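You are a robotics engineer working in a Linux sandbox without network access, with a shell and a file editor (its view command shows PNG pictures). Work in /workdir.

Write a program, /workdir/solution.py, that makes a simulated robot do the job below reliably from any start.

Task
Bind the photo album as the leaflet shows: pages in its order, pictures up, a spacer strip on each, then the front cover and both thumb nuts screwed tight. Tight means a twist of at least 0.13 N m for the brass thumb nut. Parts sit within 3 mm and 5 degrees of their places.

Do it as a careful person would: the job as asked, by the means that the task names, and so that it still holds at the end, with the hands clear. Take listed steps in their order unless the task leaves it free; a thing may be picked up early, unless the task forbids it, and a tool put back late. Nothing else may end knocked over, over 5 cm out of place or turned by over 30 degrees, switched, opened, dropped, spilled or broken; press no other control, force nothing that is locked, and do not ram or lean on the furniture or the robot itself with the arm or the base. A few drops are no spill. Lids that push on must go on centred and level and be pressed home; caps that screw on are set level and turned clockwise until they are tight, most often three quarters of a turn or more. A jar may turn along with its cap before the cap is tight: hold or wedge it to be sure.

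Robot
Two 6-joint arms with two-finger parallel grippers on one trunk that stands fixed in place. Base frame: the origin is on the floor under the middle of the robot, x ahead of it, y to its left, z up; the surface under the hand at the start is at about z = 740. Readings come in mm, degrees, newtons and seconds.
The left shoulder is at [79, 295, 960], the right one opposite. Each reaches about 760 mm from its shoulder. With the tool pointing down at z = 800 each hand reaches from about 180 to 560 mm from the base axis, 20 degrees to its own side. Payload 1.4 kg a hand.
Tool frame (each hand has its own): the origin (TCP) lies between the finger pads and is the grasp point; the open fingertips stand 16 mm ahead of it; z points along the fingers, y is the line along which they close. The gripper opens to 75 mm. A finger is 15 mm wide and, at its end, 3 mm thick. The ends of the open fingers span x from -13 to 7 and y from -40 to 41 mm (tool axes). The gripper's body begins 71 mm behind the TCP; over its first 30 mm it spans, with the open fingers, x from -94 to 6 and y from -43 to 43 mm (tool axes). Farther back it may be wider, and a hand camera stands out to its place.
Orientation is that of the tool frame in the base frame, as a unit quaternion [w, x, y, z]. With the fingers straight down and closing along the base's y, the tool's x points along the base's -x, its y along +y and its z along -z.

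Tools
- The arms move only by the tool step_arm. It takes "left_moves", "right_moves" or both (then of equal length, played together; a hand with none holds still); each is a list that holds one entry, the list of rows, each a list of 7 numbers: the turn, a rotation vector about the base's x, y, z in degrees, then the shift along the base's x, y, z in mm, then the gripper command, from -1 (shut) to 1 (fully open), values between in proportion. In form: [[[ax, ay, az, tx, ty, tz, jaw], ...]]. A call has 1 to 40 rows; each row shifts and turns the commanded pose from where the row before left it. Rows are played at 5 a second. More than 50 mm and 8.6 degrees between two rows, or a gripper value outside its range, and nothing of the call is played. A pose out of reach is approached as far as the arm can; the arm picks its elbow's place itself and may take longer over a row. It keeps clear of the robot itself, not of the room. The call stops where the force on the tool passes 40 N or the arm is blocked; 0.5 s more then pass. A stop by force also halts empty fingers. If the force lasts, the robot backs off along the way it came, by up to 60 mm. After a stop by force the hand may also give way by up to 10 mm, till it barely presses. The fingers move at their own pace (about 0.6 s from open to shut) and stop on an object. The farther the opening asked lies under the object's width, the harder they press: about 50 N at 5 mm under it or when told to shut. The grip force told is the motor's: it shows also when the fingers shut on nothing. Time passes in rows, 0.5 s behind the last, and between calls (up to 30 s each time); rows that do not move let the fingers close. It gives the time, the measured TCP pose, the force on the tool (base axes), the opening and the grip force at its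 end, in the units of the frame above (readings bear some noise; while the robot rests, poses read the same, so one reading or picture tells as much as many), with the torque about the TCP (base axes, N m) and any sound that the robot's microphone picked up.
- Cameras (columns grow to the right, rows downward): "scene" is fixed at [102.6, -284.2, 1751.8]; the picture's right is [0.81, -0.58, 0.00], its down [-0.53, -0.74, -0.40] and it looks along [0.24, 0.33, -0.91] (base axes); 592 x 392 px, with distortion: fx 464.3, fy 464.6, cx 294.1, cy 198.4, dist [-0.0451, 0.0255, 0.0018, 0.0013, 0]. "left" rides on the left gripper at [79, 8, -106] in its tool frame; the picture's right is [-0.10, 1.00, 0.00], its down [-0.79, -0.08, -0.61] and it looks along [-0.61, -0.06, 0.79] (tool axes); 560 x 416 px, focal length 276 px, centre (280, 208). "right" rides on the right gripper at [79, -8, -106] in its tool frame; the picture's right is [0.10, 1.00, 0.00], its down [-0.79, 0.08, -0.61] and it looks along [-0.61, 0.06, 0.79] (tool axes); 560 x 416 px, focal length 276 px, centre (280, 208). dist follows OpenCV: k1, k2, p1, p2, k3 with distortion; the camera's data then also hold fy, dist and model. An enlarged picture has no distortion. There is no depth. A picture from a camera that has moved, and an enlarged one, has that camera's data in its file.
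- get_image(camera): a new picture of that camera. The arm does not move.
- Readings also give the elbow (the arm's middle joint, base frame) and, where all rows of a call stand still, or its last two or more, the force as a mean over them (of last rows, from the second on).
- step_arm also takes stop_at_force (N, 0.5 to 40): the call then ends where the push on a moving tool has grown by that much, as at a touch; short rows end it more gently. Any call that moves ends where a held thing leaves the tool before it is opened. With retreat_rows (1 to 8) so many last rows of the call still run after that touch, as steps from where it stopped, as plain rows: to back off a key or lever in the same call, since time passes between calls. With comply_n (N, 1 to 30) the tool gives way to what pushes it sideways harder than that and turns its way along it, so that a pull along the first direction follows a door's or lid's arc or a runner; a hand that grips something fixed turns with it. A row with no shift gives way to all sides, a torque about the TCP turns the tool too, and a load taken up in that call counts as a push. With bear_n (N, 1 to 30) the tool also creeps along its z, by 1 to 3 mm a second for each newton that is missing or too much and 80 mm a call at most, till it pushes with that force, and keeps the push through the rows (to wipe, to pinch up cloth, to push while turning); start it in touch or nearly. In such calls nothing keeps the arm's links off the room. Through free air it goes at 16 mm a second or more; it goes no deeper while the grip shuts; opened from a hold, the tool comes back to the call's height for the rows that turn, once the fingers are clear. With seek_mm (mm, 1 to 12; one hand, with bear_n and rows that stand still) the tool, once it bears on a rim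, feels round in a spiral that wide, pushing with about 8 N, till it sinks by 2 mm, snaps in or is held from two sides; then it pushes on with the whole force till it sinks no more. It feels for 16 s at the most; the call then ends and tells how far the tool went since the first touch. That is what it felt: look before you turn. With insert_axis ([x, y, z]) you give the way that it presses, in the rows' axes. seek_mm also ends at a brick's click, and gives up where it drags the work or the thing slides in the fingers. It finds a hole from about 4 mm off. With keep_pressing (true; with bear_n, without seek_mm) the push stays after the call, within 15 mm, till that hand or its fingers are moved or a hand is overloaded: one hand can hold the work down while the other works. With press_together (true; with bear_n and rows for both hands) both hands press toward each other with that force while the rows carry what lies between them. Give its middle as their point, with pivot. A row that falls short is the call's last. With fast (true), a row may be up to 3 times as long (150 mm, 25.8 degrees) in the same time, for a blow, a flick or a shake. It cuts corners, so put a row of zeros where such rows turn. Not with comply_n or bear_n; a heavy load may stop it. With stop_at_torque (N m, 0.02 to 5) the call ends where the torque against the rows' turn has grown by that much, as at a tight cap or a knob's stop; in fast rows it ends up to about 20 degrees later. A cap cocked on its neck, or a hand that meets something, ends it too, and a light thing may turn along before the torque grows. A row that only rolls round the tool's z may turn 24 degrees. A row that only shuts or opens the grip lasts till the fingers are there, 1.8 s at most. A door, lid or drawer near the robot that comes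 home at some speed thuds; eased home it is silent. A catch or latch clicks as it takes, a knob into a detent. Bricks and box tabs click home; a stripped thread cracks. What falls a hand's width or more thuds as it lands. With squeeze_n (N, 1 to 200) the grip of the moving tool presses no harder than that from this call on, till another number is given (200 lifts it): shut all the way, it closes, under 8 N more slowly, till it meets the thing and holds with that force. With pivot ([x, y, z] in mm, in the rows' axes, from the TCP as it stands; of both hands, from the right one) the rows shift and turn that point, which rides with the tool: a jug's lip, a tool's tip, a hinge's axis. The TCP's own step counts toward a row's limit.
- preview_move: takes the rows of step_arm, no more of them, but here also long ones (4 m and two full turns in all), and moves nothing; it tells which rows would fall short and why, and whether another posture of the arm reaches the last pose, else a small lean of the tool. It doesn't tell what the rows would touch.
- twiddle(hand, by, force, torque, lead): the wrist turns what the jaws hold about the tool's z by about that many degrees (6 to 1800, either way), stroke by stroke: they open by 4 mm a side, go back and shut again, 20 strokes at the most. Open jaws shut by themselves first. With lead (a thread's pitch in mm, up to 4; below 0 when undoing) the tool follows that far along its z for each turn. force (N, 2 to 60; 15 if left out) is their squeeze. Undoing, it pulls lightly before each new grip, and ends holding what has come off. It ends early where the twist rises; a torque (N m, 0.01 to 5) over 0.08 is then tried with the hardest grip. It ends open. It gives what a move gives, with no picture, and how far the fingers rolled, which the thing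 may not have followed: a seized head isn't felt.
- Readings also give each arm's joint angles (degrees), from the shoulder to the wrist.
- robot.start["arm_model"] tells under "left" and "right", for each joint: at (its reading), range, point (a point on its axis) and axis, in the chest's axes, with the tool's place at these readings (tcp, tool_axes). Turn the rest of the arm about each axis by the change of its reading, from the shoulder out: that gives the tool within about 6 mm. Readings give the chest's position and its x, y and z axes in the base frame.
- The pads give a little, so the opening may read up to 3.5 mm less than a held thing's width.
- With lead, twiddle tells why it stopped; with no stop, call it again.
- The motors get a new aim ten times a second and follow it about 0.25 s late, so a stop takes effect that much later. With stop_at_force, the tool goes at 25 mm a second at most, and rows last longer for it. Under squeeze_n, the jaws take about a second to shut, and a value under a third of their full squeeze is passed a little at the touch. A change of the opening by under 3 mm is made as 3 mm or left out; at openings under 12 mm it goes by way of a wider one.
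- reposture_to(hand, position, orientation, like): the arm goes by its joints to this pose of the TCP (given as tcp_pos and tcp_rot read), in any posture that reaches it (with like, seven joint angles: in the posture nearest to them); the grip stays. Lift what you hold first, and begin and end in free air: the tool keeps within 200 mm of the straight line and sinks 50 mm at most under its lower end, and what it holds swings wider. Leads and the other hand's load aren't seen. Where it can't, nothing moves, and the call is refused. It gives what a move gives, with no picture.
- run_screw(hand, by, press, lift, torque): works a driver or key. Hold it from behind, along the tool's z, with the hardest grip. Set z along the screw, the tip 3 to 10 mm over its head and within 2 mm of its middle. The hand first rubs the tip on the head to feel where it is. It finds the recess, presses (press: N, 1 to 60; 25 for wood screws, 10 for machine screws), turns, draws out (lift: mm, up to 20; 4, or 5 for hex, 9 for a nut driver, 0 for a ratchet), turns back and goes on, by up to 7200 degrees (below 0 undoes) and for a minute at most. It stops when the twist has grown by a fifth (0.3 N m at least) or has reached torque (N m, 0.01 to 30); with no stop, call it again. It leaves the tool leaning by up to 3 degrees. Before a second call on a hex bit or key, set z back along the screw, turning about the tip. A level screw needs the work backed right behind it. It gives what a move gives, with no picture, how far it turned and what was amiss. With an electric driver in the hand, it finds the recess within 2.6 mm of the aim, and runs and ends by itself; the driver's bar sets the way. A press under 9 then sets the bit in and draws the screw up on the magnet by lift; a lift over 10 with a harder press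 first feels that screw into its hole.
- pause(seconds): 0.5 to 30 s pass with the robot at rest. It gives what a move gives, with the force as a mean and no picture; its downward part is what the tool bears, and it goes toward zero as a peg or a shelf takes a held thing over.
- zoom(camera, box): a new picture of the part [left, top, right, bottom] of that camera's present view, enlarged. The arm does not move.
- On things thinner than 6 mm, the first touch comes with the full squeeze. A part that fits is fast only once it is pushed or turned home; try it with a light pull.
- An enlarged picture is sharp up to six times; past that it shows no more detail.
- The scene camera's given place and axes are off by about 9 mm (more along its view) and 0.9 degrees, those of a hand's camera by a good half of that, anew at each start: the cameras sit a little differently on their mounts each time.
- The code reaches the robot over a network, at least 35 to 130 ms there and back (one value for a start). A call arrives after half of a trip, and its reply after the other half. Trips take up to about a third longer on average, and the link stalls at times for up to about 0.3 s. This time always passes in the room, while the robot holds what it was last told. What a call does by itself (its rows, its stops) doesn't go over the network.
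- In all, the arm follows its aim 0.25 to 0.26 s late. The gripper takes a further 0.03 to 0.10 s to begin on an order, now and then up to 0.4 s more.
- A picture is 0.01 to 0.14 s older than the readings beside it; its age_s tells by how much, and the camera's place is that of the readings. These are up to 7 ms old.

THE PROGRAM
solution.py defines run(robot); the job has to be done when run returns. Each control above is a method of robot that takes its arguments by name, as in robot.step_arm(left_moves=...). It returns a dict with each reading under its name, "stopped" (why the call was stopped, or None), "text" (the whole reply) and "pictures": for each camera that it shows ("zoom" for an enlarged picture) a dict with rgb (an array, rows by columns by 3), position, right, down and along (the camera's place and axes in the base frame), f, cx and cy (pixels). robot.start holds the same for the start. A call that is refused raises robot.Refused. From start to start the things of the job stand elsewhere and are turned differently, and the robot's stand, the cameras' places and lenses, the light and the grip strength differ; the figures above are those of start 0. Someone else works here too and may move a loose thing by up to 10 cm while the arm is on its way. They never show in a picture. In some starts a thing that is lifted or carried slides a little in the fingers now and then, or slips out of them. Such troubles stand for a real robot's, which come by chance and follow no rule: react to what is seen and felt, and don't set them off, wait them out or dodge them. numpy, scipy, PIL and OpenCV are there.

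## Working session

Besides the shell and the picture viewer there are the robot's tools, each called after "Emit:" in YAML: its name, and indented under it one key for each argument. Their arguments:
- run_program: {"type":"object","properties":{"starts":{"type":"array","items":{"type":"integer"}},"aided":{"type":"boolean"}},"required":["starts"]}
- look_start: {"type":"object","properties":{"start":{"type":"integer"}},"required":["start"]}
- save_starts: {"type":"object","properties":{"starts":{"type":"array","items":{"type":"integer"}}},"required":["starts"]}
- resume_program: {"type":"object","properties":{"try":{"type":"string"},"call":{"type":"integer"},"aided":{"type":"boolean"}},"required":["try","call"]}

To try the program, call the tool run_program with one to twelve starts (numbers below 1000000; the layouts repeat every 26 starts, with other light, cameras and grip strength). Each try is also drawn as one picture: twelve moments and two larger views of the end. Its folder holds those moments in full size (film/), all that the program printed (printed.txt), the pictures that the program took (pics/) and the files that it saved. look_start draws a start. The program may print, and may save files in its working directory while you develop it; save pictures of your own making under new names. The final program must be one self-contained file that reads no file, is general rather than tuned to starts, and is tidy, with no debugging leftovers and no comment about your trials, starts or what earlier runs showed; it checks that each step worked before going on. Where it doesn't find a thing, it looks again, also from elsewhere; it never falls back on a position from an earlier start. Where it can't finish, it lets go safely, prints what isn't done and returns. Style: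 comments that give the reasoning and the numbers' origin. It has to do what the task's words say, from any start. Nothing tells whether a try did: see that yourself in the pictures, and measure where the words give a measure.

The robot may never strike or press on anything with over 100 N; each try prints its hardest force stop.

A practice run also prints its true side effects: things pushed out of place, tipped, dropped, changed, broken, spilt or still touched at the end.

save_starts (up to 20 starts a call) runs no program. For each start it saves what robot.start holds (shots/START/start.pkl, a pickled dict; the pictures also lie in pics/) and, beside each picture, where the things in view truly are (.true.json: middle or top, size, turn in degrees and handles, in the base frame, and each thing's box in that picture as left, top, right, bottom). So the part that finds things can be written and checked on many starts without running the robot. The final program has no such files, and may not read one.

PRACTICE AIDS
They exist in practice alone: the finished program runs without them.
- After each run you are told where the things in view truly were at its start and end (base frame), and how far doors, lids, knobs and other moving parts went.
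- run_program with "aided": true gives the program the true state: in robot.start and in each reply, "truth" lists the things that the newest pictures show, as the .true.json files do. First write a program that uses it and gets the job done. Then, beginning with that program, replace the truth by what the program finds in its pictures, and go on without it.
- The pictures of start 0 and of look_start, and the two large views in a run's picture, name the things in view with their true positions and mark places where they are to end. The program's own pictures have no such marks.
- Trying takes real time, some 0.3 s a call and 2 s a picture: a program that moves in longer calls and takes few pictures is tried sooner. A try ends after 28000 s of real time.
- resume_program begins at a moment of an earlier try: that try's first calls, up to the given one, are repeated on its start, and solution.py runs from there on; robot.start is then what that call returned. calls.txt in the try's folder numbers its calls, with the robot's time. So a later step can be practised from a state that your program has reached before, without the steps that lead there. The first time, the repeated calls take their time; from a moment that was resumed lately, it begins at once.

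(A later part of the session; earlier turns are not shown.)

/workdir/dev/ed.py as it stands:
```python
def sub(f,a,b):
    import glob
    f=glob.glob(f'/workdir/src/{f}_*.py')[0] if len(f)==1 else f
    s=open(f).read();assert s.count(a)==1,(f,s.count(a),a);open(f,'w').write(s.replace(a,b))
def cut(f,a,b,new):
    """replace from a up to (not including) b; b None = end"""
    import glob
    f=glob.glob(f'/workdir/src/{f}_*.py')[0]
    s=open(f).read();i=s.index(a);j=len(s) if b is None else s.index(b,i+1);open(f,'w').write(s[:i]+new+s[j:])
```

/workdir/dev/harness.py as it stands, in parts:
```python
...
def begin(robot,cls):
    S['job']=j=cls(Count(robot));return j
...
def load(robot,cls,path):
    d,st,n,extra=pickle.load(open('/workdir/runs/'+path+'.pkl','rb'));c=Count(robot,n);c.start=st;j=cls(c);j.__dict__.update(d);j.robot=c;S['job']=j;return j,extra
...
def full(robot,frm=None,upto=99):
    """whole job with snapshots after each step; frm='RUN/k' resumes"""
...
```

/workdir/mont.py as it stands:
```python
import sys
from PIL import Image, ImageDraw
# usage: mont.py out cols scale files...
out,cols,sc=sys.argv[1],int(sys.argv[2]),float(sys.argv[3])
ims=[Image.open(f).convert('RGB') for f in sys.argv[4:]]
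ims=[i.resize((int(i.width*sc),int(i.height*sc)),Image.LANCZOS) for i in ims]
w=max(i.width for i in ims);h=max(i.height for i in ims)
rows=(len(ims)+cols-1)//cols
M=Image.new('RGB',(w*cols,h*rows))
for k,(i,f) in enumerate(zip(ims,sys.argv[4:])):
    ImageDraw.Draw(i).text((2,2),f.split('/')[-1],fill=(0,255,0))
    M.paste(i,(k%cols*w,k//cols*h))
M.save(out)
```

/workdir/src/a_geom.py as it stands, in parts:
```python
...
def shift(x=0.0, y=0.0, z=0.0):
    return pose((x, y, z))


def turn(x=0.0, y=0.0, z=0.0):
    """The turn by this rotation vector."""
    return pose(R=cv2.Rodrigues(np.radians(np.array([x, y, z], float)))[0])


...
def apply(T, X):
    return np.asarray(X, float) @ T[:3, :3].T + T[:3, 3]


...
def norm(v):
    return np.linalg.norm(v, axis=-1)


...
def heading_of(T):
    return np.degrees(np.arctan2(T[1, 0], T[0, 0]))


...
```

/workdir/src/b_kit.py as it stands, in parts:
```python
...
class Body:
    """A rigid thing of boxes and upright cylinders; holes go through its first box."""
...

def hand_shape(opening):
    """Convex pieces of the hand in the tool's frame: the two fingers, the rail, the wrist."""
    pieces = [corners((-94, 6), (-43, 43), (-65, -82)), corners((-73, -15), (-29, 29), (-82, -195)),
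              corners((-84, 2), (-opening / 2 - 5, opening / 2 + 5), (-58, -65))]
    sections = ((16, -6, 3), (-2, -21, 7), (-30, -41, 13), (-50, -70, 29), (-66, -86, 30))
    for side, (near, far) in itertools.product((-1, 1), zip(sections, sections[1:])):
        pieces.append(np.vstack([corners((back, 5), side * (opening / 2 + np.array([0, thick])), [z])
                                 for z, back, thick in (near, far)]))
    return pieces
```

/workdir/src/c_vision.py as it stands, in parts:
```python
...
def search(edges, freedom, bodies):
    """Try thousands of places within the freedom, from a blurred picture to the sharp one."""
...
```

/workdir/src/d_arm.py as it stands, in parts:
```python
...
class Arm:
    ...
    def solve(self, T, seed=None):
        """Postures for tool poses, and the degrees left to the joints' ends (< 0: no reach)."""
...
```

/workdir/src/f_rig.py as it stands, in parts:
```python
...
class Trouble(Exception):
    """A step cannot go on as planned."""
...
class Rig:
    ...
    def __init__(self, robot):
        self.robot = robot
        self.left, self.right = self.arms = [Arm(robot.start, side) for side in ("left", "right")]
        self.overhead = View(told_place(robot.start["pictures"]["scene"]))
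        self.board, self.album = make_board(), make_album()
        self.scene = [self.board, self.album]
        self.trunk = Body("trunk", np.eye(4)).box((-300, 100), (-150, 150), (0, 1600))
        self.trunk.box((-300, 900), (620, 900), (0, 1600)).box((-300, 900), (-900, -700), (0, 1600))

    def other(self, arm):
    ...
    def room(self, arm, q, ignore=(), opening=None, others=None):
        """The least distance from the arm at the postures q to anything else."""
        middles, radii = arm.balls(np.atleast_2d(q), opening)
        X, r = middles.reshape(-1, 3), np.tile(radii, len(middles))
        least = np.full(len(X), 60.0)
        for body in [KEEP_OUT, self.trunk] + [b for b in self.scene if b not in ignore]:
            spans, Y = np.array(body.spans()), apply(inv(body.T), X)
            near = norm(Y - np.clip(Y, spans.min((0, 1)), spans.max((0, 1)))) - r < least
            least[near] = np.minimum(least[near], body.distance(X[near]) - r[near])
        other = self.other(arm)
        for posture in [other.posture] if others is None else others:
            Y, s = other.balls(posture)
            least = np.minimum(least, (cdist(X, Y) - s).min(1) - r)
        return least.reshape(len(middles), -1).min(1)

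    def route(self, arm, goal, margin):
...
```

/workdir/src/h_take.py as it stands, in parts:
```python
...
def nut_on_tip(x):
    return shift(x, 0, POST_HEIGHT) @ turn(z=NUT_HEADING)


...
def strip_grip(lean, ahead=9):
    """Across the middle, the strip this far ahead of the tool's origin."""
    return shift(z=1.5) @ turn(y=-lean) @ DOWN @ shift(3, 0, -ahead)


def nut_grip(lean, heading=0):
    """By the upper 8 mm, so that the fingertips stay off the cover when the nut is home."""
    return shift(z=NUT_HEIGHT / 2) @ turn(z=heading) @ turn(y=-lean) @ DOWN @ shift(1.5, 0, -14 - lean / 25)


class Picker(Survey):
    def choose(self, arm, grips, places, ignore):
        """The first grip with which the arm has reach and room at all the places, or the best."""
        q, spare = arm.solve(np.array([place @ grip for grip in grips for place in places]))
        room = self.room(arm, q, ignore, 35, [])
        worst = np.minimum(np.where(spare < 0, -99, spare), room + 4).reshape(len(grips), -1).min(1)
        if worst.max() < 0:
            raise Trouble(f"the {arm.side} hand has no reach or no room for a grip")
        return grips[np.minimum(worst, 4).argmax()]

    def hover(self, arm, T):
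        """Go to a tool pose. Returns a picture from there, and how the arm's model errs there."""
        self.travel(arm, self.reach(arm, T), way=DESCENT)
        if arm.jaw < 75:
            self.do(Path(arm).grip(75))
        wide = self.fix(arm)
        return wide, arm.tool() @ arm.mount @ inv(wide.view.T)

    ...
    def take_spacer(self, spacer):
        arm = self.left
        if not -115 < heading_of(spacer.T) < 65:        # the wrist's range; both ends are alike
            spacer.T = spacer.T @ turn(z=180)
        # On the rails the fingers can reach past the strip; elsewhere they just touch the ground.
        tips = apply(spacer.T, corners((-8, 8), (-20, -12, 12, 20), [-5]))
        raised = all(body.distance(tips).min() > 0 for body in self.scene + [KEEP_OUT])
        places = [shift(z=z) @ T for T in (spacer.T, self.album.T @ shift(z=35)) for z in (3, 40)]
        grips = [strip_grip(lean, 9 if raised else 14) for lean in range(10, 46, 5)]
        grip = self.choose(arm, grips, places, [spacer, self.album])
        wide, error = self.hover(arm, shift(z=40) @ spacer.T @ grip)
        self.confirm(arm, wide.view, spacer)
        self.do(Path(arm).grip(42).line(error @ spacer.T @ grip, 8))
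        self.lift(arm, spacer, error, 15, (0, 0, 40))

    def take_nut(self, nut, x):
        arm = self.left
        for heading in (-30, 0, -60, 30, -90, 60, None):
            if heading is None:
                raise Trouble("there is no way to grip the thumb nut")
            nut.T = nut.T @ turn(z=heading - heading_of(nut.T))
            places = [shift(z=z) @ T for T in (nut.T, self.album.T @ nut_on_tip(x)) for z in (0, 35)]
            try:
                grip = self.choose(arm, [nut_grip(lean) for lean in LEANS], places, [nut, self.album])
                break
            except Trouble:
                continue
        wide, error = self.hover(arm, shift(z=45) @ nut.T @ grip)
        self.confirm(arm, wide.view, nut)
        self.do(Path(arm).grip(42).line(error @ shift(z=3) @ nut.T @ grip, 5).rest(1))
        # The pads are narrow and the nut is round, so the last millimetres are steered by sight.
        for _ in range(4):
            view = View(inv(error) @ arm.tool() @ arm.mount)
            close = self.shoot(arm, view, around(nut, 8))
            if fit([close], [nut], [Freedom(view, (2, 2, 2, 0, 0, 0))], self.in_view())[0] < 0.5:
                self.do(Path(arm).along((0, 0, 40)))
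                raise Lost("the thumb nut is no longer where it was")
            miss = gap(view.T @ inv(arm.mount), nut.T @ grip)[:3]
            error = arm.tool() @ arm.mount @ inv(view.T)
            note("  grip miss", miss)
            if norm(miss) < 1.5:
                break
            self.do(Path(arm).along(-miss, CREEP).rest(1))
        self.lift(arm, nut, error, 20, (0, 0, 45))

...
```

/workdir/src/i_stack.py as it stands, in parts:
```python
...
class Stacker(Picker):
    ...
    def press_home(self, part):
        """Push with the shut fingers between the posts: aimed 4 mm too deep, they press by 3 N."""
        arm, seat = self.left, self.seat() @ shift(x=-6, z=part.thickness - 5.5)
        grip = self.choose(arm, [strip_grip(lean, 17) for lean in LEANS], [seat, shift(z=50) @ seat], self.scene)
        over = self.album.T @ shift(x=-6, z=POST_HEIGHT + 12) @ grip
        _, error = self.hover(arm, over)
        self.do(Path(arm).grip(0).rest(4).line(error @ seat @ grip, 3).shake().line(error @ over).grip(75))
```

```bash
cd /workdir; grep SNAP runs/026_start0/log.txt | tail -3; ls runs/026_start0/o | awk -F_ '$1>=360 && $1<=385' | tr '\n' ' '; awk '$1>=360 && $1<=385' runs/026_start0/fits.txt | cut -c1-200; ls runs/026_start0 runs/026_start0/film; sed -n '360,385p' runs/026_start0/calls.txt | cut -c1-200; cat runs/026_start0/printed.txt | tail -30 | cut -c1-300
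```

```text
SNAP 10 244
SNAP 11 263
SNAP 12 362
0360_131a.jpg 0361_132a.jpg 0361_132b.jpg 0362_133a.jpg 0365_134a.jpg 0365_135a.jpg 0365_136a.jpg 0365_137a.jpg 0365_138a.jpg 0365_139a.jpg 0365_140a.jpg 0365_141a.jpg 0368_142a.jpg 0368_143a.jpg 0369_144a.jpg 0371_145a.jpg 0372_146a.jpg 0374_147a.jpg 0376_148a.jpg 0378_149a.jpg 0380_150a.jpg 360 131 ['board', 'back cover'] [0.91 0.88] [-1.23  0.7  -0.22 -0.04 -0.09  0.13]
361 132 ['board', 'back cover', 'front cover'] [0.85 0.92 0.92] [ 0.47 -0.04  0.    0.    0.   -0.33] [ 1.51 -0.57  0.24 -0.01 -0.04 -0.97] [ 0.27 -0.04 -0.46 -0.03  0.11  0.06]
362 133 ['thumb nut'] [0.95] [-0.3   0.21 -1.38 -0.27 -0.18  0.  ]
365 134 ['board', 'back cover'] [0.89 0.5 ] [ 0.58  0.31 -0.32 -0.03  0.14 -0.01]
365 135 ['thumb nut'] [0.] [ 0.   -0.03 -0.01 -0.   -0.   -0.  ]
365 136 ['thumb nut'] [0.] [-0.02  0.04  0.01 -0.   -0.   -0.  ]
365 137 ['thumb nut'] [0.09] [-0.34 -0.23 -0.17  0.   -0.    0.  ]
365 138 ['thumb nut'] [0.] [ 0.    0.   -0.01  0.    0.   -0.  ]
365 139 ['thumb nut'] [0.] [-0.02  0.03 -0.01 -0.   -0.    0.  ]
365 140 ['thumb nut'] [0.] [-0.02  0.01 -0.   -0.   -0.    0.  ]
365 141 ['thumb nut'] [0.] [-0.01  0.03 -0.02 -0.   -0.    0.  ]
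368 142 ['board', 'back cover'] [0.96 0.92] [ 0.06 -0.63  0.42  0.05 -0.04  0.11]
368 143 ['thumb nut'] [0.77] [-0.14 -0.76  0.01  0.    0.    0.  ]
369 144 ['thumb nut'] [0.85] [-0.16  0.14  0.08 -0.04 -0.03  0.  ]
371 145 ['board', 'back cover'] [0.97 0.5 ] [ 0.19  0.69  0.38  0.14 -0.04  0.05]
372 146 ['thumb nut'] [0.94] [ 0.34  0.25  0.21 -0.05 -0.07  0.  ]
374 147 ['thumb nut'] [0.95] [ 0.5  -0.22 -1.28 -0.   -0.    0.  ]
376 148 ['thumb nut'] [0.94] [ 0.33 -0.41  0.03 -0.   -0.    0.  ]
378 149 ['thumb nut'] [0.94] [-0.27  0.17 -0.19  0.   -0.    0.  ]
380 150 ['thumb nut'] [0.95] [ 0.46  0.17  0.29 -0.    0.   -0.  ]
runs/026_start0:
1.pkl
10.pkl
11.pkl
12.pkl
2.pkl
3.pkl
4.pkl
5.pkl
6.pkl
7.pkl
8.pkl
9.pkl
calls.txt
film
film.png
fits.txt
log.txt
o
pics
printed.txt
rec.pkl
solution.py

runs/026_start0/film:
00_0s.png
01_45s.png
02_87s.png
03_135s.png
04_205s.png
05_291s.png
06_363s.png
07_518s.png
08_726s.png
09_908s.png
10_1067s.png
11_1247s.png
360 898.2 s get_image
361 898.7 s zoom
362 899.1 s zoom
363 907.6 s step_arm
364 909.1 s step_arm
365 909.2 s get_image
366 916.4 s step_arm
367 917.8 s step_arm
368 917.9 s get_image
369 919.3 s zoom
370 924.7 s step_arm
371 924.8 s get_image
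372 925.3 s zoom
373 929.9 s step_arm
374 930.0 s zoom
375 935.0 s step_arm
376 935.1 s zoom
377 940.1 s step_arm
378 940.2 s zoom
379 945.1 s step_arm
380 945.3 s zoom
381 950.2 s step_arm
382 953.7 s step_arm
383 956.7 s step_arm
384 961.5 s step_arm
385 963.0 s step_arm
FAILED Trouble('no free way for the left arm')
```

```bash
cd /workdir; o=runs/026_start0/o; python mont.py v/a.png 3 0.6 $o/0368_142a.jpg $o/0371_145a.jpg $o/0372_146a.jpg $o/0374_147a.jpg $o/0380_150a.jpg runs/026_start0/film/10_1067s.png; python - <<'E'
import sys;sys.path.insert(0,'dev')
from lib import *
d,st,n,x=pickle.load(open('runs/026_start0/12.pkl','rb'))
print([(b.name,b.T[:3,3]) for b in d['scene'] if 'nut' in b.name], d['nuts'])
print(d['left'].stand)
E
```

```text
[('thumb nut', array([ 33.26,  63.54, 811.62]))] []
[[   1.      0.02    0.   -418.17]
 [  -0.02    1.      0.    -48.45]
 [   0.      0.      1.      0.  ]
 [   0.      0.      0.      1.  ]]
```

View /workdir/v/a.png

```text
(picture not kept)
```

```bash
cd /workdir; cat > solution.py <<'E'
import sys; sys.path.insert(0,'/workdir/dev')
from harness import *
@guarded
def run(robot):
    j=begin(robot,Binder);arm=j.left
    def prev(T):
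        d=gap(T,arm.command);rows=[[*d[3:],d[0],d[1],0,1],[0,0,0,0,0,d[2],1]]
        rows=[[float(round(v,2)) for v in r] for r in rows]
        try:return robot.preview_move(left_moves=[rows])['text']
        except robot.Refused as e:return 'REF'+str(e)
    for x,y in((269,44),(240,44),(300,44),(269,140),(230,200),(269,-60)):
        for lean,h in((14,-30),(0,-30),(14,-70),(0,-90),(-15,-30)):
            T=shift(x,y,747)@nut_grip(lean,h);q,s=arm.solve(T)
            print(x,y,lean,h,q,s,apply(T,[85,0,-113]),prev(T)[:400])
E
```

```text
(no output)
```

Emit:
run_program:
  starts: [0]
  aided: true

```text
start 0: the program ran to its end; ended at 4 s after 30 calls; force stops 0; side effects: none; picture: runs/027_start0/film.png
truly, at the start (base frame, mm): pink album page middle [480.0, -216.0, 826.0], turned 90.0 degrees; brown spacer strip middle [455.0, 300.0, 760.0], turned -90.0 degrees; yellow album page middle [330.0, -146.0, 826.0], turned 90.0 degrees; brown spacer strip middle [455.0, 240.0, 760.0], turned -90.0 degrees; green album page middle [480.0, -286.0, 826.0], turned 90.0 degrees; brown spacer strip middle [455.0, 180.0, 760.0], turned -90.0 degrees; orange album page middle [480.0, -146.0, 826.0], turned 90.0 degrees; brown spacer strip middle [320.0, 305.0, 760.0], turned -90.0 degrees; purple album page middle [330.0, -216.0, 826.0], turned 90.0 degrees; brown spacer strip middle [320.0, 250.0, 760.0], turned -90.0 degrees; album front cover middle [330.0, -290.0, 826.0], turned -51.0 degrees; brass thumb nut middle [304.0, 193.0, 752.0], turned 75.0 degrees; brass thumb nut middle [293.0, 138.0, 752.0], turned -109.0 degrees; album back cover middle [435.0, 45.0, 802.0], turned -90.0 degrees; bookbinding project board middle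 [405.0, 0.0, 762.0], turned -90.0 degrees; keepsake box middle [415.0, -735.0, 755.0], turned -90.0 degrees
truly, at the end (base frame, mm): pink album page middle [480.0, -216.0, 826.0], turned 90.0 degrees; brown spacer strip middle [455.0, 300.0, 760.0], turned -90.0 degrees; yellow album page middle [330.0, -146.0, 826.0], turned 90.0 degrees; brown spacer strip middle [455.0, 240.0, 760.0], turned -90.0 degrees; green album page middle [480.0, -286.0, 826.0], turned 90.0 degrees; brown spacer strip middle [455.0, 180.0, 760.0], turned -90.0 degrees; orange album page middle [480.0, -146.0, 826.0], turned 90.0 degrees; brown spacer strip middle [320.0, 305.0, 760.0], turned -90.0 degrees; purple album page middle [330.0, -216.0, 826.0], turned 90.0 degrees; brown spacer strip middle [320.0, 250.0, 760.0], turned -90.0 degrees; album front cover middle [330.0, -290.0, 826.0], turned -51.0 degrees; brass thumb nut middle [304.0, 193.0, 752.0], turned 75.0 degrees; brass thumb nut middle [293.0, 138.0, 752.0], turned -109.0 degrees; album back cover middle [435.0, 45.0, 802.0], turned -90.0 degrees; bookbinding project board middle [405.0, 0.0, 762.0], turned -90.0 degrees; keepsake box middle [415.0, -735.0, 755.0], turned -90.0 degrees
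```

```bash
cd /workdir; cat runs/027_start0/log.txt | sed -E 's/ +/ /g' | cut -c1-420
```

```text
269 44 14 -30 [ 50.89 26.96 123.92 16.01 94.95 20.32] 51.08109370075276 [169.59 101.4 855.34] left hand would fall short: row 2 (row 2: the arm would meet the robot's body; short by 9.0 mm and 0.0 degrees; no clear posture reaches the last pose from here; it does with the tool turned by [-13.0, 7.0, -4.0] degrees about the base axes)
269 44 0 -30 [ 48.4 36.99 107.3 35.71 90. 18.41] 52.28753935752994 [194.09 87.25 879.5 ] every row is in reach
269 44 14 -70 [ 50.58 26.94 123.97 15.87 85.39 -18.88] 51.03177845866725 [229.74 151.87 855.34] every row is in reach
269 44 0 -90 [ 54.96 35.98 109.15 34.88 90. -35.04] 53.12198521872268 [269. 130.5 879.5] every row is in reach
269 44 -15 -30 [46.43 50.34 87.57 56.51 85.8 15.9 ] 31.48950254656252 [224.97 69.42 896.98] left hand would fall short: row 1, 2 (row 1: joint 4 at its end (1 is at the shoulder); short by 96.0 mm and 17.0 degrees; another posture of the arm reaches the last pose)
240 44 14 -30 [ 55.04 24.27 128.39 14.62 95.88 24.39] 46.611569879232405 [140.59 101.4 855.34] left hand would fall short: row 2 (row 2: the arm would meet the robot's body; short by 13.0 mm and 0.0 degrees; no clear posture reaches the last pose from here; it does with the tool turned by [-4.0, 14.0, -3.0] degrees about the base axes)
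240 44 0 -30 [ 51.94 33.96 112.8 33.25 90. 21.94] 54.75300553408307 [165.09 87.25 879.5 ] every row is in reach
240 44 14 -70 [ 54.72 24.13 128.7 13.65 86.35 -14.84] 46.30127539847578 [200.74 151.87 855.34] every row is in reach
240 44 0 -90 [ 58.87 33.41 113.78 32.81 90. -31.13] 55.189305760329766 [240. 130.5 879.5] every row is in reach
240 44 -15 -30 [49.49 46.77 94.57 52.84 85.05 18.87] 35.158962916574325 [195.97 69.42 896.98] left hand would fall short: row 1 (row 1: joint 4 at its end (1 is at the shoulder); short by 88.0 mm and 14.0 degrees; another posture of the arm reaches the last pose)
300 44 14 -30 [ 46.93 30.14 118.49 17.97 94.04 16.46] 56.514475649313894 [200.59 101.4 855.34] every row is in reach
300 44 0 -30 [ 45.01 40.58 100.69 38.74 90. 15.01] 49.260605661869675 [225.09 87.25 879.5 ] every row is in reach
300 44 14 -70 [ 46.65 30.23 118.27 18.61 84.5 -22.73] 56.72924748863457 [260.74 151.87 855.34] every row is in reach
300 44 0 -90 [ 51.16 39.07 103.47 37.46 90. -38.83] 50.53971403726486 [300. 130.5 879.5] every row is in reach
300 44 -15 -30 [43.48 54.71 78.94 60.97 86.55 13.03] 27.034866992939577 [255.97 69.42 896.98] left hand would fall short: row 1, 2 (row 1: joint 4 at its end (1 is at the shoulder); short by 103.0 mm and 19.0 degrees; another posture of the arm reaches the last pose)
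269 140 14 -30 [ 37.46 16.2 141.26 8.66 91.8 7.24] 33.74157998467459 [169.59 197.4 855.34] left hand would fall short: row 2 (row 2: the arm would meet the robot's body; short by 9.0 mm and 0.0 degrees; no clear posture reaches the last pose from here; it does with the tool turned by [-13.0, 7.0, -4.0] degrees about the base axes)
269 140 0 -30 [ 36.36 26.65 125.64 27.71 90. 6.37] 49.36017005338579 [194.09 183.25 879.5 ] every row is in reach
269 140 14 -70 [ 37.09 16.55 140.51 11.13 82.45 -32.13] 34.494825523815564 [229.74 247.87 855.34] every row is in reach
269 140 0 -90 [ 44.05 24.42 129.41 26.17 90. -45.95] 45.585508224519685 [269. 226.5 879.5] every row is in reach
269 140 -15 -30 [ 35.55 39.77 108.3 46.87 88.57 5.36] 41.131668472379786 [224.97 165.42 896.98] left hand would fall short: row 1 (row 1: joint 4 at its end (1 is at the shoulder); short by 40.0 mm and 13.0 degrees; another posture of the arm reaches the last pose)
230 200 14 -30 [ 30.41 4.7 156.64 4.67 90.1 0.4 ] 18.35947631124901 [130.59 257.4 855.34] left hand would fall short: row 2 (row 2: the arm would meet the robot's body; short by 116.0 mm and 0.0 degrees; no clear posture reaches the last pose from here; it does with the tool turned by [-4.0, 14.0, -3.0] degrees about the base axes)
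230 200 0 -30 [ 30.34 16.42 142.21 21.38 90. 0.34] 32.79408430069509 [155.09 243.25 879.5 ] every row is in reach
230 200 14 -70 [ 29.93 5.32 155.54 8.34 81.05 -39.22] 19.457253187827064 [190.74 307.87 855.34] left hand would fall short: row 2 (row 2: the arm would meet the robot's body; short by 41.0 mm and 0.0 degrees; no clear posture reaches the last pose from here; it does with the tool turned by [-5.0, 14.0, -4.0] degrees about the base axes)
230 200 0 -90 [ 39.91 13.52 146.49 19.99 90. -50.09] 28.5074049379636 [230. 286.5 879.5] every row is in reach
230 200 -15 -30 [ 30.28 30.12 126.71 38.17 89.93 0.27] 48.28689950906872 [185.97 225.42 896.98] left hand would fall short: row 1 (row 1: joint 4 at its end (1 is at the shoulder); short by 16.0 mm and 6.0 degrees; another posture of the arm reaches the last pose)
269 -60 14 -30 [60. 41.24 98.38 28.2 96.95 29.26] 59.80034170459753 [169.59 -2.6 855.34] left hand would fall short: row 2 (row 2: the arm would meet the robot's body; short by 7.0 mm and 0.0 degrees; no clear posture reaches the last pose from here; it does with the tool turned by [-13.0, 7.0, -4.0] degrees about the base axes)
269 -60 0 -30 [57.16 52.3 78.46 49.25 90. 27.16] 38.750018522897555 [194.09 -16.75 879.5 ] left hand would fall short: row 1 (row 1: joint 4 at its end (1 is at the shoulder); short by 62.0 mm and 6.0 degrees; another posture of the arm reaches the last pose)
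269 -60 14 -70 [59.77 40.89 99.16 26.17 87.54 -9.93] 61.82998044707101 [229.74 47.87 855.34] every row is in reach
269 -60 0 -90 [ 62.53 52.27 78.51 49.23 90. -27.47] 38.77377366905893 [269. 26.5 879.5] left hand would fall short: row 1 (row 1: joint 4 at its end (1 is at the shoulder); short by 63.0 mm and 19.0 degrees; another posture of the arm reaches the last pose)
269 -60 -15 -30 [54.77 69.78 48.7 75.19 83.78 24.03] 12.805645386109816 [224.97 -34.58 896.98] left hand would fall short: row 1, 2 (row 1: joint 4 at its end (1 is at the shoulder); short by 171.0 mm and 20.0 degrees; another posture of the arm reaches the last pose)
```

```bash
cd /workdir; cat > solution.py <<'E'
import sys,re; sys.path.insert(0,'/workdir/dev')
from harness import *
@guarded
def run(robot):
    j=begin(robot,Binder)
    def prev(arm,T):
        d=gap(T,arm.command);rows=[[*d[3:],0,0,0,1],[0,0,0,d[0],d[1],0,1],[0,0,0,0,0,d[2],1]]
        rows=[[float(round(v,2)) for v in r] for r in rows]
        try:return robot.preview_move(**{arm.side+'_moves':[rows]})['text']
        except robot.Refused as e:return 'REF'+str(e)
    for arm,s in((j.left,1),(j.right,-1)):
      print(arm.side,arm.points[0])
      for y in(0,100,160,220,295,370,430,500):
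        out=[]
        for x in(100,130,160,180,200,220):
            T=turn(y=-20)@DOWN;T[:3,3]=np.array([x,s*y,780])-apply(T,[85,0,-113])
            t=prev(arm,T);m=re.search(r'short by ([\d.]+)',t)
            out.append('--' if not m else ('B' if 'body' in t else 'J' if 'joint' in t else '?')+('' if 'row 3 (' in t else '*')+str(int(780+float(m[1]))))
        print(y,out)
E
```

```text
(no output)
```

Emit:
run_program:
  starts: [0]
  aided: true

```text
start 0: the program ran to its end; ended at 12 s after 96 calls; force stops 0; side effects: none; picture: runs/028_start0/film.png
truly, at the start (base frame, mm): pink album page middle [480.0, -216.0, 826.0], turned 90.0 degrees; brown spacer strip middle [455.0, 300.0, 760.0], turned -90.0 degrees; yellow album page middle [330.0, -146.0, 826.0], turned 90.0 degrees; brown spacer strip middle [455.0, 240.0, 760.0], turned -90.0 degrees; green album page middle [480.0, -286.0, 826.0], turned 90.0 degrees; brown spacer strip middle [455.0, 180.0, 760.0], turned -90.0 degrees; orange album page middle [480.0, -146.0, 826.0], turned 90.0 degrees; brown spacer strip middle [320.0, 305.0, 760.0], turned -90.0 degrees; purple album page middle [330.0, -216.0, 826.0], turned 90.0 degrees; brown spacer strip middle [320.0, 250.0, 760.0], turned -90.0 degrees; album front cover middle [330.0, -290.0, 826.0], turned -51.0 degrees; brass thumb nut middle [304.0, 193.0, 752.0], turned 75.0 degrees; brass thumb nut middle [293.0, 138.0, 752.0], turned -109.0 degrees; album back cover middle [435.0, 45.0, 802.0], turned -90.0 degrees; bookbinding project board middle [405.0, 0.0, 762.0], turned -90.0 degrees; keepsake box middle [415.0, -735.0, 755.0], turned -90.0 degrees
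truly, at the end (base frame, mm): pink album page middle [480.0, -216.0, 826.0], turned 90.0 degrees; brown spacer strip middle [455.0, 300.0, 760.0], turned -90.0 degrees; yellow album page middle [330.0, -146.0, 826.0], turned 90.0 degrees; brown spacer strip middle [455.0, 240.0, 760.0], turned -90.0 degrees; green album page middle [480.0, -286.0, 826.0], turned 90.0 degrees; brown spacer strip middle [455.0, 180.0, 760.0], turned -90.0 degrees; orange album page middle [480.0, -146.0, 826.0], turned 90.0 degrees; brown spacer strip middle [320.0, 305.0, 760.0], turned -90.0 degrees; purple album page middle [330.0, -216.0, 826.0], turned 90.0 degrees; brown spacer strip middle [320.0, 250.0, 760.0], turned -90.0 degrees; album front cover middle [330.0, -290.0, 826.0], turned -51.0 degrees; brass thumb nut middle [304.0, 193.0, 752.0], turned 75.0 degrees; brass thumb nut middle [293.0, 138.0, 752.0], turned -109.0 degrees; album back cover middle [435.0, 45.0, 802.0], turned -90.0 degrees; bookbinding project board middle [405.0, 0.0, 762.0], turned -90.0 degrees; keepsake box middle [415.0, -735.0, 755.0], turned -90.0 degrees
```

```bash
cd /workdir; cat runs/028_start0/log.txt | sed -E 's/ +/ /g' | cut -c1-420
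```

```text
left [ 59.8 299.9 919. ]
0 ['B868', 'B868', 'B868', 'B858', '--', '--']
100 ['B868', 'B869', 'B869', 'B858', '--', '--']
160 ['B869', 'B869', 'B868', 'B858', '--', '--']
220 ['B957', 'B868', 'B869', 'B858', '--', '--']
295 ['B1030', 'B998', 'B868', 'B858', '--', '--']
370 ['B891', 'B868', 'B868', 'B858', '--', '--']
430 ['B868', 'B868', 'B868', 'B858', '--', '--']
500 ['--', '--', '--', '--', '--', '--']
right [ 59.8 -300.1 919. ]
0 ['B868', 'B868', 'B868', 'B857', '--', '--']
100 ['B868', 'B868', 'B868', 'B857', '--', '--']
160 ['B867', 'B867', 'B867', 'B857', '--', '--']
220 ['B955', 'B869', 'B869', 'B857', '--', '--']
295 ['B1031', 'B999', 'B869', 'B859', '--', '--']
370 ['B892', 'B869', 'B869', 'B859', '--', '--']
430 ['B869', 'B870', 'B870', 'B859', '--', '--']
500 ['--', '--', '--', '--', '--', '--']
```

```bash
cd /workdir; python - <<'E'
import sys;sys.path.insert(0,'dev')
from ed import *
sub('f','''        self.trunk = Body("trunk", np.eye(4)).box((-300, 100), (-150, 150), (0, 1600))
        self.trunk.box((-300, 900), (620, 900), (0, 1600)).box((-300, 900), (-900, -700), (0, 1600))
''','''        self.trunk = make_trunk()
''')
sub('b','''def hand_shape(opening):''','''def make_trunk():
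    """In the robot's frame: its plinth, 2 cm larger for the readings' error, its mast, and side limits."""
    trunk = Body("trunk", np.eye(4)).box((-300, 180), (-475, 475), (0, 864)).box((-300, 100), (-150, 150), (0, 1600))
    return trunk.box((-300, 900), (620, 900), (0, 1600)).box((-300, 900), (-900, -700), (0, 1600))


def hand_shape(opening):''')
sub('f','''        return least.reshape(len(middles), -1).min(1)
''','''        shoulder = norm(middles - apply(arm.base, arm.points[1])) - radii - 65
        return np.minimum(least.reshape(len(middles), -1).min(1), shoulder[:, radii < 50].min(1))
''')
cut('h','    def choose(','    def hover(','''    def choose(self, arm, plans, ignore):
        """The first plan for whose tool poses the arm has ample reach and room, or else the best."""
        q, spare = arm.solve(np.concatenate(list(plans.values())))
        room = self.room(arm, q, ignore, 35, [])
        worst = np.minimum(np.where(spare < 0, -99, spare), room + 4).reshape(len(plans), -1).min(1)
        if worst.max() < 0:
            raise Trouble(f"the {arm.side} hand has no reach or no room for a grip")
        return list(plans)[np.argmax(worst > min(worst.max() - 1, 4))]

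''')
sub('h','''        grips = [strip_grip(lean, 9 if raised else 14) for lean in range(10, 46, 5)]
        grip = self.choose(arm, grips, places, [spacer, self.album])
''','''        grips = {lean: strip_grip(lean, 9 if raised else 14) for lean in (*range(10, 46, 5), 5, 0)}
        grip = grips[self.choose(arm, {lean: places @ grip for lean, grip in grips.items()}, [spacer, self.album])]
''')
cut('h','        for heading in (-30, 0, -60, 30, -90, 60, None):','        wide, error = self.hover(arm, shift(z=45) @ nut.T @ grip)','''        nut.T = nut.T @ turn(z=-heading_of(nut.T))
        heading, lean = self.choose(arm, {
            (heading, lean): [shift(z=z) @ T @ nut_grip(lean) for z in (0, 35)
                              for T in (nut.T @ turn(z=heading), self.album.T @ nut_on_tip(x))]
            for lean in LEANS for heading in (-30, 0, -60, 30, -90, 60, 90)}, [nut, self.album])
        nut.T, grip = nut.T @ turn(z=heading), nut_grip(lean)
''')
sub('i','''        grip = self.choose(arm, [strip_grip(lean, 17) for lean in LEANS], [seat, shift(z=50) @ seat], self.scene)
''','''        places = [seat, shift(z=50) @ seat]
        grip = strip_grip(self.choose(arm, {lean: places @ strip_grip(lean, 17) for lean in LEANS}, self.scene), 17)
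''')
E
cat dev/dry.py; time python dev/dry.py 0 8 19 21 2>&1 | tail -40
```

```text
import lib,json,sys
from lib import *
LAY=(0,3,1,4,15,19,8,5,2,21)
class Fake:
    Refused=ValueError
    def __init__(s,st):
        s.start=st;s.a={h:Arm(st,h) for h in('left','right')};s.last=dict(st);s.last['stopped']=None;s.t=0;s.n=0
    def step_arm(s,**kw):
        s.n+=1
        for h,a in s.a.items():
            for r in kw.get(h+'_moves',[[]])[0]:
                assert norm(r[:3])<=8.6 and norm(r[3:6])<=50 and abs(r[6])<=1
                a.command=pose(a.command[:3,3]+r[3:6],turn(*r[:3])@a.command);q,m=a.solve(a.command,a.angles);s.t+=.2
                if norm(gap(a.tool(q),a.command)[:3])>3:print('  short',h,q)
                a.angles=q;a.opening=37.5*(r[6]+1)
            x,y,z,w=Rotation.from_matrix(a.command[:3,:3]).as_quat()
            s.last.update({h+'_tcp_pos':a.command[:3,3],h+'_tcp_rot':[w,x,y,z],h+'_joint angles':np.insert(a.angles,2,0),h+'_opening':max(a.opening,20.5 if h=='left' else 2.5)})
        return s.last
    def get_image(s,camera):return s.start
    def zoom(s,camera,box):return dict(pictures=dict(zoom=s.start['pictures'][camera]))
def make(s,cls):
    st=pickle.load(open(f'/workdir/shots/{s}/start.pkl','rb'));r=cls(Fake(st))
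    th=json.load(open(f'/workdir/shots/{s}/pics/000_scene.true.json'))['things']
    t=[x for x in th if 'front' in x['name']][0]['centre'];A=np.array([t[0]+105,t[1]+335,0])
    for a in r.arms:a.stand=pose(-A);a.update()
    r.trunk.T=pose(-A);r.A=A;r.overhead.T=pose(-A)@r.overhead.T;r.find_board=lambda:None
    def fix(arm):arm.fixes.append(0);arm.aim=arm.posture;return Picture(arm.lens,View(arm.tool()@arm.mount))
    r.fix=fix
    def name(u,p):
        r.sheets=u
        r.scene=[b for b in r.scene if b not in r.sheets]
        r.sheets={c:make_sheet(c,b.T) for b,c in zip(r.sheets,('orange','pink','green','yellow','purple','navy'))};r.scene+=r.sheets.values()
    r.name_sheets=name
    def spot(arm,p,make,level,count):
        level=level[0]
        P=[make(shift(*(np.array(x['centre'])-A)[:2],level)) for x in th if ('nut' if make is make_nut else 'spacer') in x['name']]
        if make is make_spacer:P=[make(shift(x,y,level)) for x,y in((20,135),(20,195),(20,255),(-115,205),(-115,260))]
        elif len(P)<2:P=[make(shift(-130,y,level)) for y in(80,140)]
        r.scene+=P[:count];return P[:count]
    r.spot=spot
    def leaf():r.scene.append(make_leaflet(leaflet_pose(195,0,12*(-1)**s)));return ['pink','yellow','green','orange','purple']
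    r.read_leaflet=leaf;r.gap_under=lambda n,x:(r.watch(r.left,(0,1,.7)),0)[1]
    return r
lib.fit=lambda p,b,*a,**k:np.ones(len(b))
lib.TWIST=-1;lib.note=lambda *a,**k:None
_t=Screwing.tighten
def tg(s,f):print('  strokes',s.lean,s.first,s.last,end='');_t(s,f);return .3
Screwing.tighten=tg;Screwing.run_down=lambda s:0;lib.print=lambda *a:None
if __name__=='__main__':
    import traceback
    for s in map(int,sys.argv[1:]) if sys.argv[1:] else LAY:
        j=make(s,Binder);t=time.time();pk=j.park
        j.park=lambda a:(print('  park',a.side[0],len(j.to_do),end=''),pk(a))
        try:
            j.bind();j.stack.pop();j.press_home(j.sheets['navy']);[j.stand_clear(a) for a in j.arms]
        except Trouble as e:print(e,j.to_do[0],[f.name for f in traceback.extract_tb(e.__traceback__)][2:])
        print('\n',s,j.A,round(j.robot.t),round(time.time()-t,1),flush=True)
  park r 2  strokes 14 65 -120  park r 1  strokes 14 60 -120  park l 0  park r 0
 0 [435.  45.   0.] 526 13.8
  park r 2  strokes 38 25 -85  park r 1  strokes 20 35 -100  park l 0  park r 0
 8 [535. -55.   0.] 556 15.8
  park r 2  strokes 14 70 -110  park r 1  strokes 14 70 -115  park l 0  park r 0
 19 [485. 145.   0.] 512 12.7
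  park r 2  strokes 20 55 -85  park r 1  strokes 14 70 -115  park l 0  park r 0
 21 [535.  95.   0.] 540 13.3
real	0m56.070s
user	0m56.059s
sys	0m0.136s
```

```bash
cd /workdir; cat > dev/full.py <<'E'
import sys; sys.path.insert(0,'/workdir/dev')
from harness import *
@guarded
def run(robot): full(robot)
E
cp dev/full.py solution.py; df -h /workdir | tail -1; du -sh runs/026_start0
```

```text
/dev/vda        252G  2.8G   79G   4% /
137M	runs/026_start0
```

Emit:
run_program:
  starts: [34,47,45,27]

```text
start 34: the program ran to its end; ended at 1688 s after 627 calls; force stops 0; side effects: none; picture: runs/029_start34/film.png
truly, at the start (base frame, mm): pink album page middle [580.0, -316.0, 826.0], turned 90.0 degrees; brown spacer strip middle [555.0, 200.0, 760.0], turned -90.0 degrees; yellow album page middle [430.0, -246.0, 826.0], turned 90.0 degrees; brown spacer strip middle [555.0, 140.0, 760.0], turned -90.0 degrees; green album page middle [580.0, -386.0, 826.0], turned 90.0 degrees; brown spacer strip middle [555.0, 80.0, 760.0], turned -90.0 degrees; orange album page middle [580.0, -246.0, 826.0], turned 90.0 degrees; brown spacer strip middle [420.0, 205.0, 760.0], turned -90.0 degrees; purple album page middle [430.0, -316.0, 826.0], turned 90.0 degrees; brown spacer strip middle [420.0, 150.0, 760.0], turned -90.0 degrees; album front cover middle [430.0, -390.0, 826.0], turned -50.0 degrees; brass thumb nut middle [405.0, 85.0, 752.0], turned 90.0 degrees; brass thumb nut middle [405.0, 25.0, 752.0], turned 90.0 degrees
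truly, at the end (base frame, mm): pink album page middle [534.0, -56.0, 787.0], turned -91.0 degrees; brown spacer strip middle [537.0, 9.0, 798.0], turned -91.0 degrees; yellow album page middle [535.0, -55.0, 792.0], turned -91.0 degrees; brown spacer strip middle [536.0, 9.0, 807.0], turned -90.0 degrees; green album page middle [535.0, -55.0, 797.0], turned -91.0 degrees; brown spacer strip middle [536.0, 9.0, 802.0], turned -91.0 degrees; orange album page middle [535.0, -55.0, 801.0], turned -91.0 degrees; brown spacer strip middle [536.0, 8.0, 788.0], turned -91.0 degrees; purple album page middle [536.0, -55.0, 806.0], turned -91.0 degrees; brown spacer strip middle [537.0, 9.0, 793.0], turned -91.0 degrees; album front cover middle [536.0, -55.0, 810.0], turned -91.0 degrees; brass thumb nut middle [569.0, 8.0, 817.0], turned 21.0 degrees; brass thumb nut middle [503.0, 9.0, 817.0], turned 9.0 degrees; album back cover middle [535.0, -56.0, 802.0], turned -91.0 degrees; bookbinding project board middle [505.0, -100.0, 762.0], turned -90.0 degrees; photo album leaflet middle [836.0, -93.0, 873.0], turned -76.0 degrees

start 47: the program ran to its end; ended at 611 s after 265 calls; force stops 0; side effects: none; picture: runs/029_start47/film.png
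truly, at the start (base frame, mm): pink album page middle [580.0, -165.0, 826.0], turned 90.0 degrees; brown spacer strip middle [555.0, 350.0, 760.0], turned -90.0 degrees; yellow album page middle [430.0, -96.0, 826.0], turned 90.0 degrees; brown spacer strip middle [555.0, 290.0, 760.0], turned -90.0 degrees; green album page middle [580.0, -235.0, 826.0], turned 90.0 degrees; brown spacer strip middle [555.0, 230.0, 760.0], turned -90.0 degrees; orange album page middle [580.0, -95.0, 826.0], turned 90.0 degrees; brown spacer strip middle [420.0, 355.0, 760.0], turned -90.0 degrees; purple album page middle [430.0, -166.0, 826.0], turned 90.0 degrees; brown spacer strip middle [420.0, 300.0, 760.0], turned -90.0 degrees; album front cover middle [430.0, -240.0, 826.0], turned -50.0 degrees; brass thumb nut middle [405.0, 235.0, 752.0], turned 90.0 degrees; brass thumb nut middle [405.0, 175.0, 752.0], turned 90.0 degrees; album back cover middle [535.0, 95.0, 802.0], turned -90.0 degrees; bookbinding project board middle [505.0, 50.0, 762.0], turned -90.0 degrees; keepsake box middle [515.0, -685.0, 755.0], turned -90.0 degrees
truly, at the end (base frame, mm): pink album page middle [535.0, 94.0, 787.0], turned -90.0 degrees; brown spacer strip middle [536.0, 158.0, 793.0], turned -90.0 degrees; yellow album page middle [535.0, 95.0, 792.0], turned -90.0 degrees; green album page middle [535.0, 94.0, 797.0], turned -90.0 degrees; brown spacer strip middle [535.0, 158.0, 798.0], turned -90.0 degrees; orange album page middle [535.0, 94.0, 801.0], turned -90.0 degrees; brown spacer strip middle [537.0, 158.0, 814.0], turned -90.0 degrees; brown spacer strip middle [420.0, 300.0, 760.0], turned -90.0 degrees; album front cover middle [430.0, -240.0, 826.0], turned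 21.0 degrees; brass thumb nut middle [405.0, 236.0, 752.0], turned 90.0 degrees; brass thumb nut middle [405.0, 176.0, 752.0], turned 90.0 degrees; album back cover middle [536.0, 94.0, 802.0], turned -90.0 degrees; bookbinding project board middle [505.0, 50.0, 762.0], turned -90.0 degrees; photo album leaflet middle [822.0, 79.0, 873.0], turned -83.0 degrees
FAILED Trouble('the spacer strip does not lie in its place on the posts')

start 45: the program ran to its end; ended at 10 s after 7 calls; force stops 0; side effects: none; picture: runs/029_start45/film.png
truly, at the start (base frame, mm): pink album page middle [530.0, -116.0, 826.0], turned 90.0 degrees; brown spacer strip middle [505.0, 400.0, 760.0], turned -90.0 degrees; yellow album page middle [380.0, -46.0, 826.0], turned 90.0 degrees; brown spacer strip middle [505.0, 340.0, 760.0], turned -90.0 degrees; green album page middle [530.0, -186.0, 826.0], turned 90.0 degrees; brown spacer strip middle [505.0, 280.0, 760.0], turned -90.0 degrees; orange album page middle [530.0, -46.0, 826.0], turned 90.0 degrees; brown spacer strip middle [370.0, 405.0, 760.0], turned -90.0 degrees; purple album page middle [380.0, -116.0, 826.0], turned 90.0 degrees; brown spacer strip middle [370.0, 350.0, 760.0], turned -90.0 degrees; album front cover middle [380.0, -190.0, 826.0], turned -50.0 degrees; brass thumb nut middle [355.0, 285.0, 752.0], turned 90.0 degrees; brass thumb nut middle [355.0, 225.0, 752.0], turned 90.0 degrees; album back cover middle [485.0, 145.0, 802.0], turned -90.0 degrees; bookbinding project board middle [455.0, 100.0, 762.0], turned -90.0 degrees; keepsake box middle [465.0, -635.0, 755.0], turned -90.0 degrees
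truly, at the end (base frame, mm): pink album page middle [530.0, -116.0, 826.0], turned 90.0 degrees; brown spacer strip middle [505.0, 400.0, 760.0], turned -90.0 degrees; yellow album page middle [380.0, -46.0, 826.0], turned 90.0 degrees; brown spacer strip middle [505.0, 340.0, 760.0], turned -90.0 degrees; green album page middle [530.0, -186.0, 826.0], turned 90.0 degrees; brown spacer strip middle [505.0, 280.0, 760.0], turned -90.0 degrees; orange album page middle [530.0, -46.0, 826.0], turned 90.0 degrees; brown spacer strip middle [370.0, 405.0, 760.0], turned -90.0 degrees; purple album page middle [380.0, -116.0, 826.0], turned 90.0 degrees; brown spacer strip middle [370.0, 350.0, 760.0], turned -90.0 degrees; album front cover middle [380.0, -190.0, 826.0], turned -50.0 degrees; brass thumb nut middle [355.0, 285.0, 752.0], turned 90.0 degrees; brass thumb nut middle [355.0, 225.0, 752.0], turned 90.0 degrees
FAILED Trouble('the board with the back cover is not to be seen')

start 27: the program ran to its end; ended at 11 s after 7 calls; force stops 0; side effects: none; picture: runs/029_start27/film.png
truly, at the start (base frame, mm): pink album page middle [530.0, -266.0, 826.0], turned 90.0 degrees; brown spacer strip middle [505.0, 250.0, 760.0], turned -90.0 degrees; yellow album page middle [380.0, -196.0, 826.0], turned 90.0 degrees; brown spacer strip middle [505.0, 190.0, 760.0], turned -90.0 degrees; green album page middle [530.0, -336.0, 826.0], turned 90.0 degrees; brown spacer strip middle [505.0, 130.0, 760.0], turned -90.0 degrees; orange album page middle [530.0, -196.0, 826.0], turned 90.0 degrees; brown spacer strip middle [370.0, 255.0, 760.0], turned -90.0 degrees; purple album page middle [380.0, -266.0, 826.0], turned 90.0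 degrees; brown spacer strip middle [370.0, 200.0, 760.0], turned -90.0 degrees; album front cover middle [380.0, -340.0, 826.0], turned -50.0 degrees; brass thumb nut middle [355.0, 135.0, 752.0], turned 90.0 degrees; brass thumb nut middle [355.0, 75.0, 752.0], turned 90.0 degrees; album back cover middle [485.0, -5.0, 802.0], turned -90.0 degrees; bookbinding project board middle [455.0, -50.0, 762.0], turned -90.0 degrees
truly, at the end (base frame, mm): pink album page middle [530.0, -266.0, 826.0], turned 90.0 degrees; brown spacer strip middle [505.0, 250.0, 760.0], turned -90.0 degrees; yellow album page middle [380.0, -196.0, 826.0], turned 90.0 degrees; brown spacer strip middle [505.0, 190.0, 760.0], turned -90.0 degrees; green album page middle [530.0, -336.0, 826.0], turned 90.0 degrees; brown spacer strip middle [505.0, 130.0, 760.0], turned -90.0 degrees; orange album page middle [530.0, -196.0, 826.0], turned 90.0 degrees; brown spacer strip middle [370.0, 255.0, 760.0], turned -90.0 degrees; purple album page middle [380.0, -266.0, 826.0], turned 90.0 degrees; brown spacer strip middle [370.0, 200.0, 760.0], turned -90.0 degrees; album front cover middle [380.0, -340.0, 826.0], turned -50.0 degrees; brass thumb nut middle [355.0, 135.0, 752.0], turned 90.0 degrees; brass thumb nut middle [355.0, 75.0, 752.0], turned 90.0 degrees
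FAILED Trouble('the board with the back cover is not to be seen')
```

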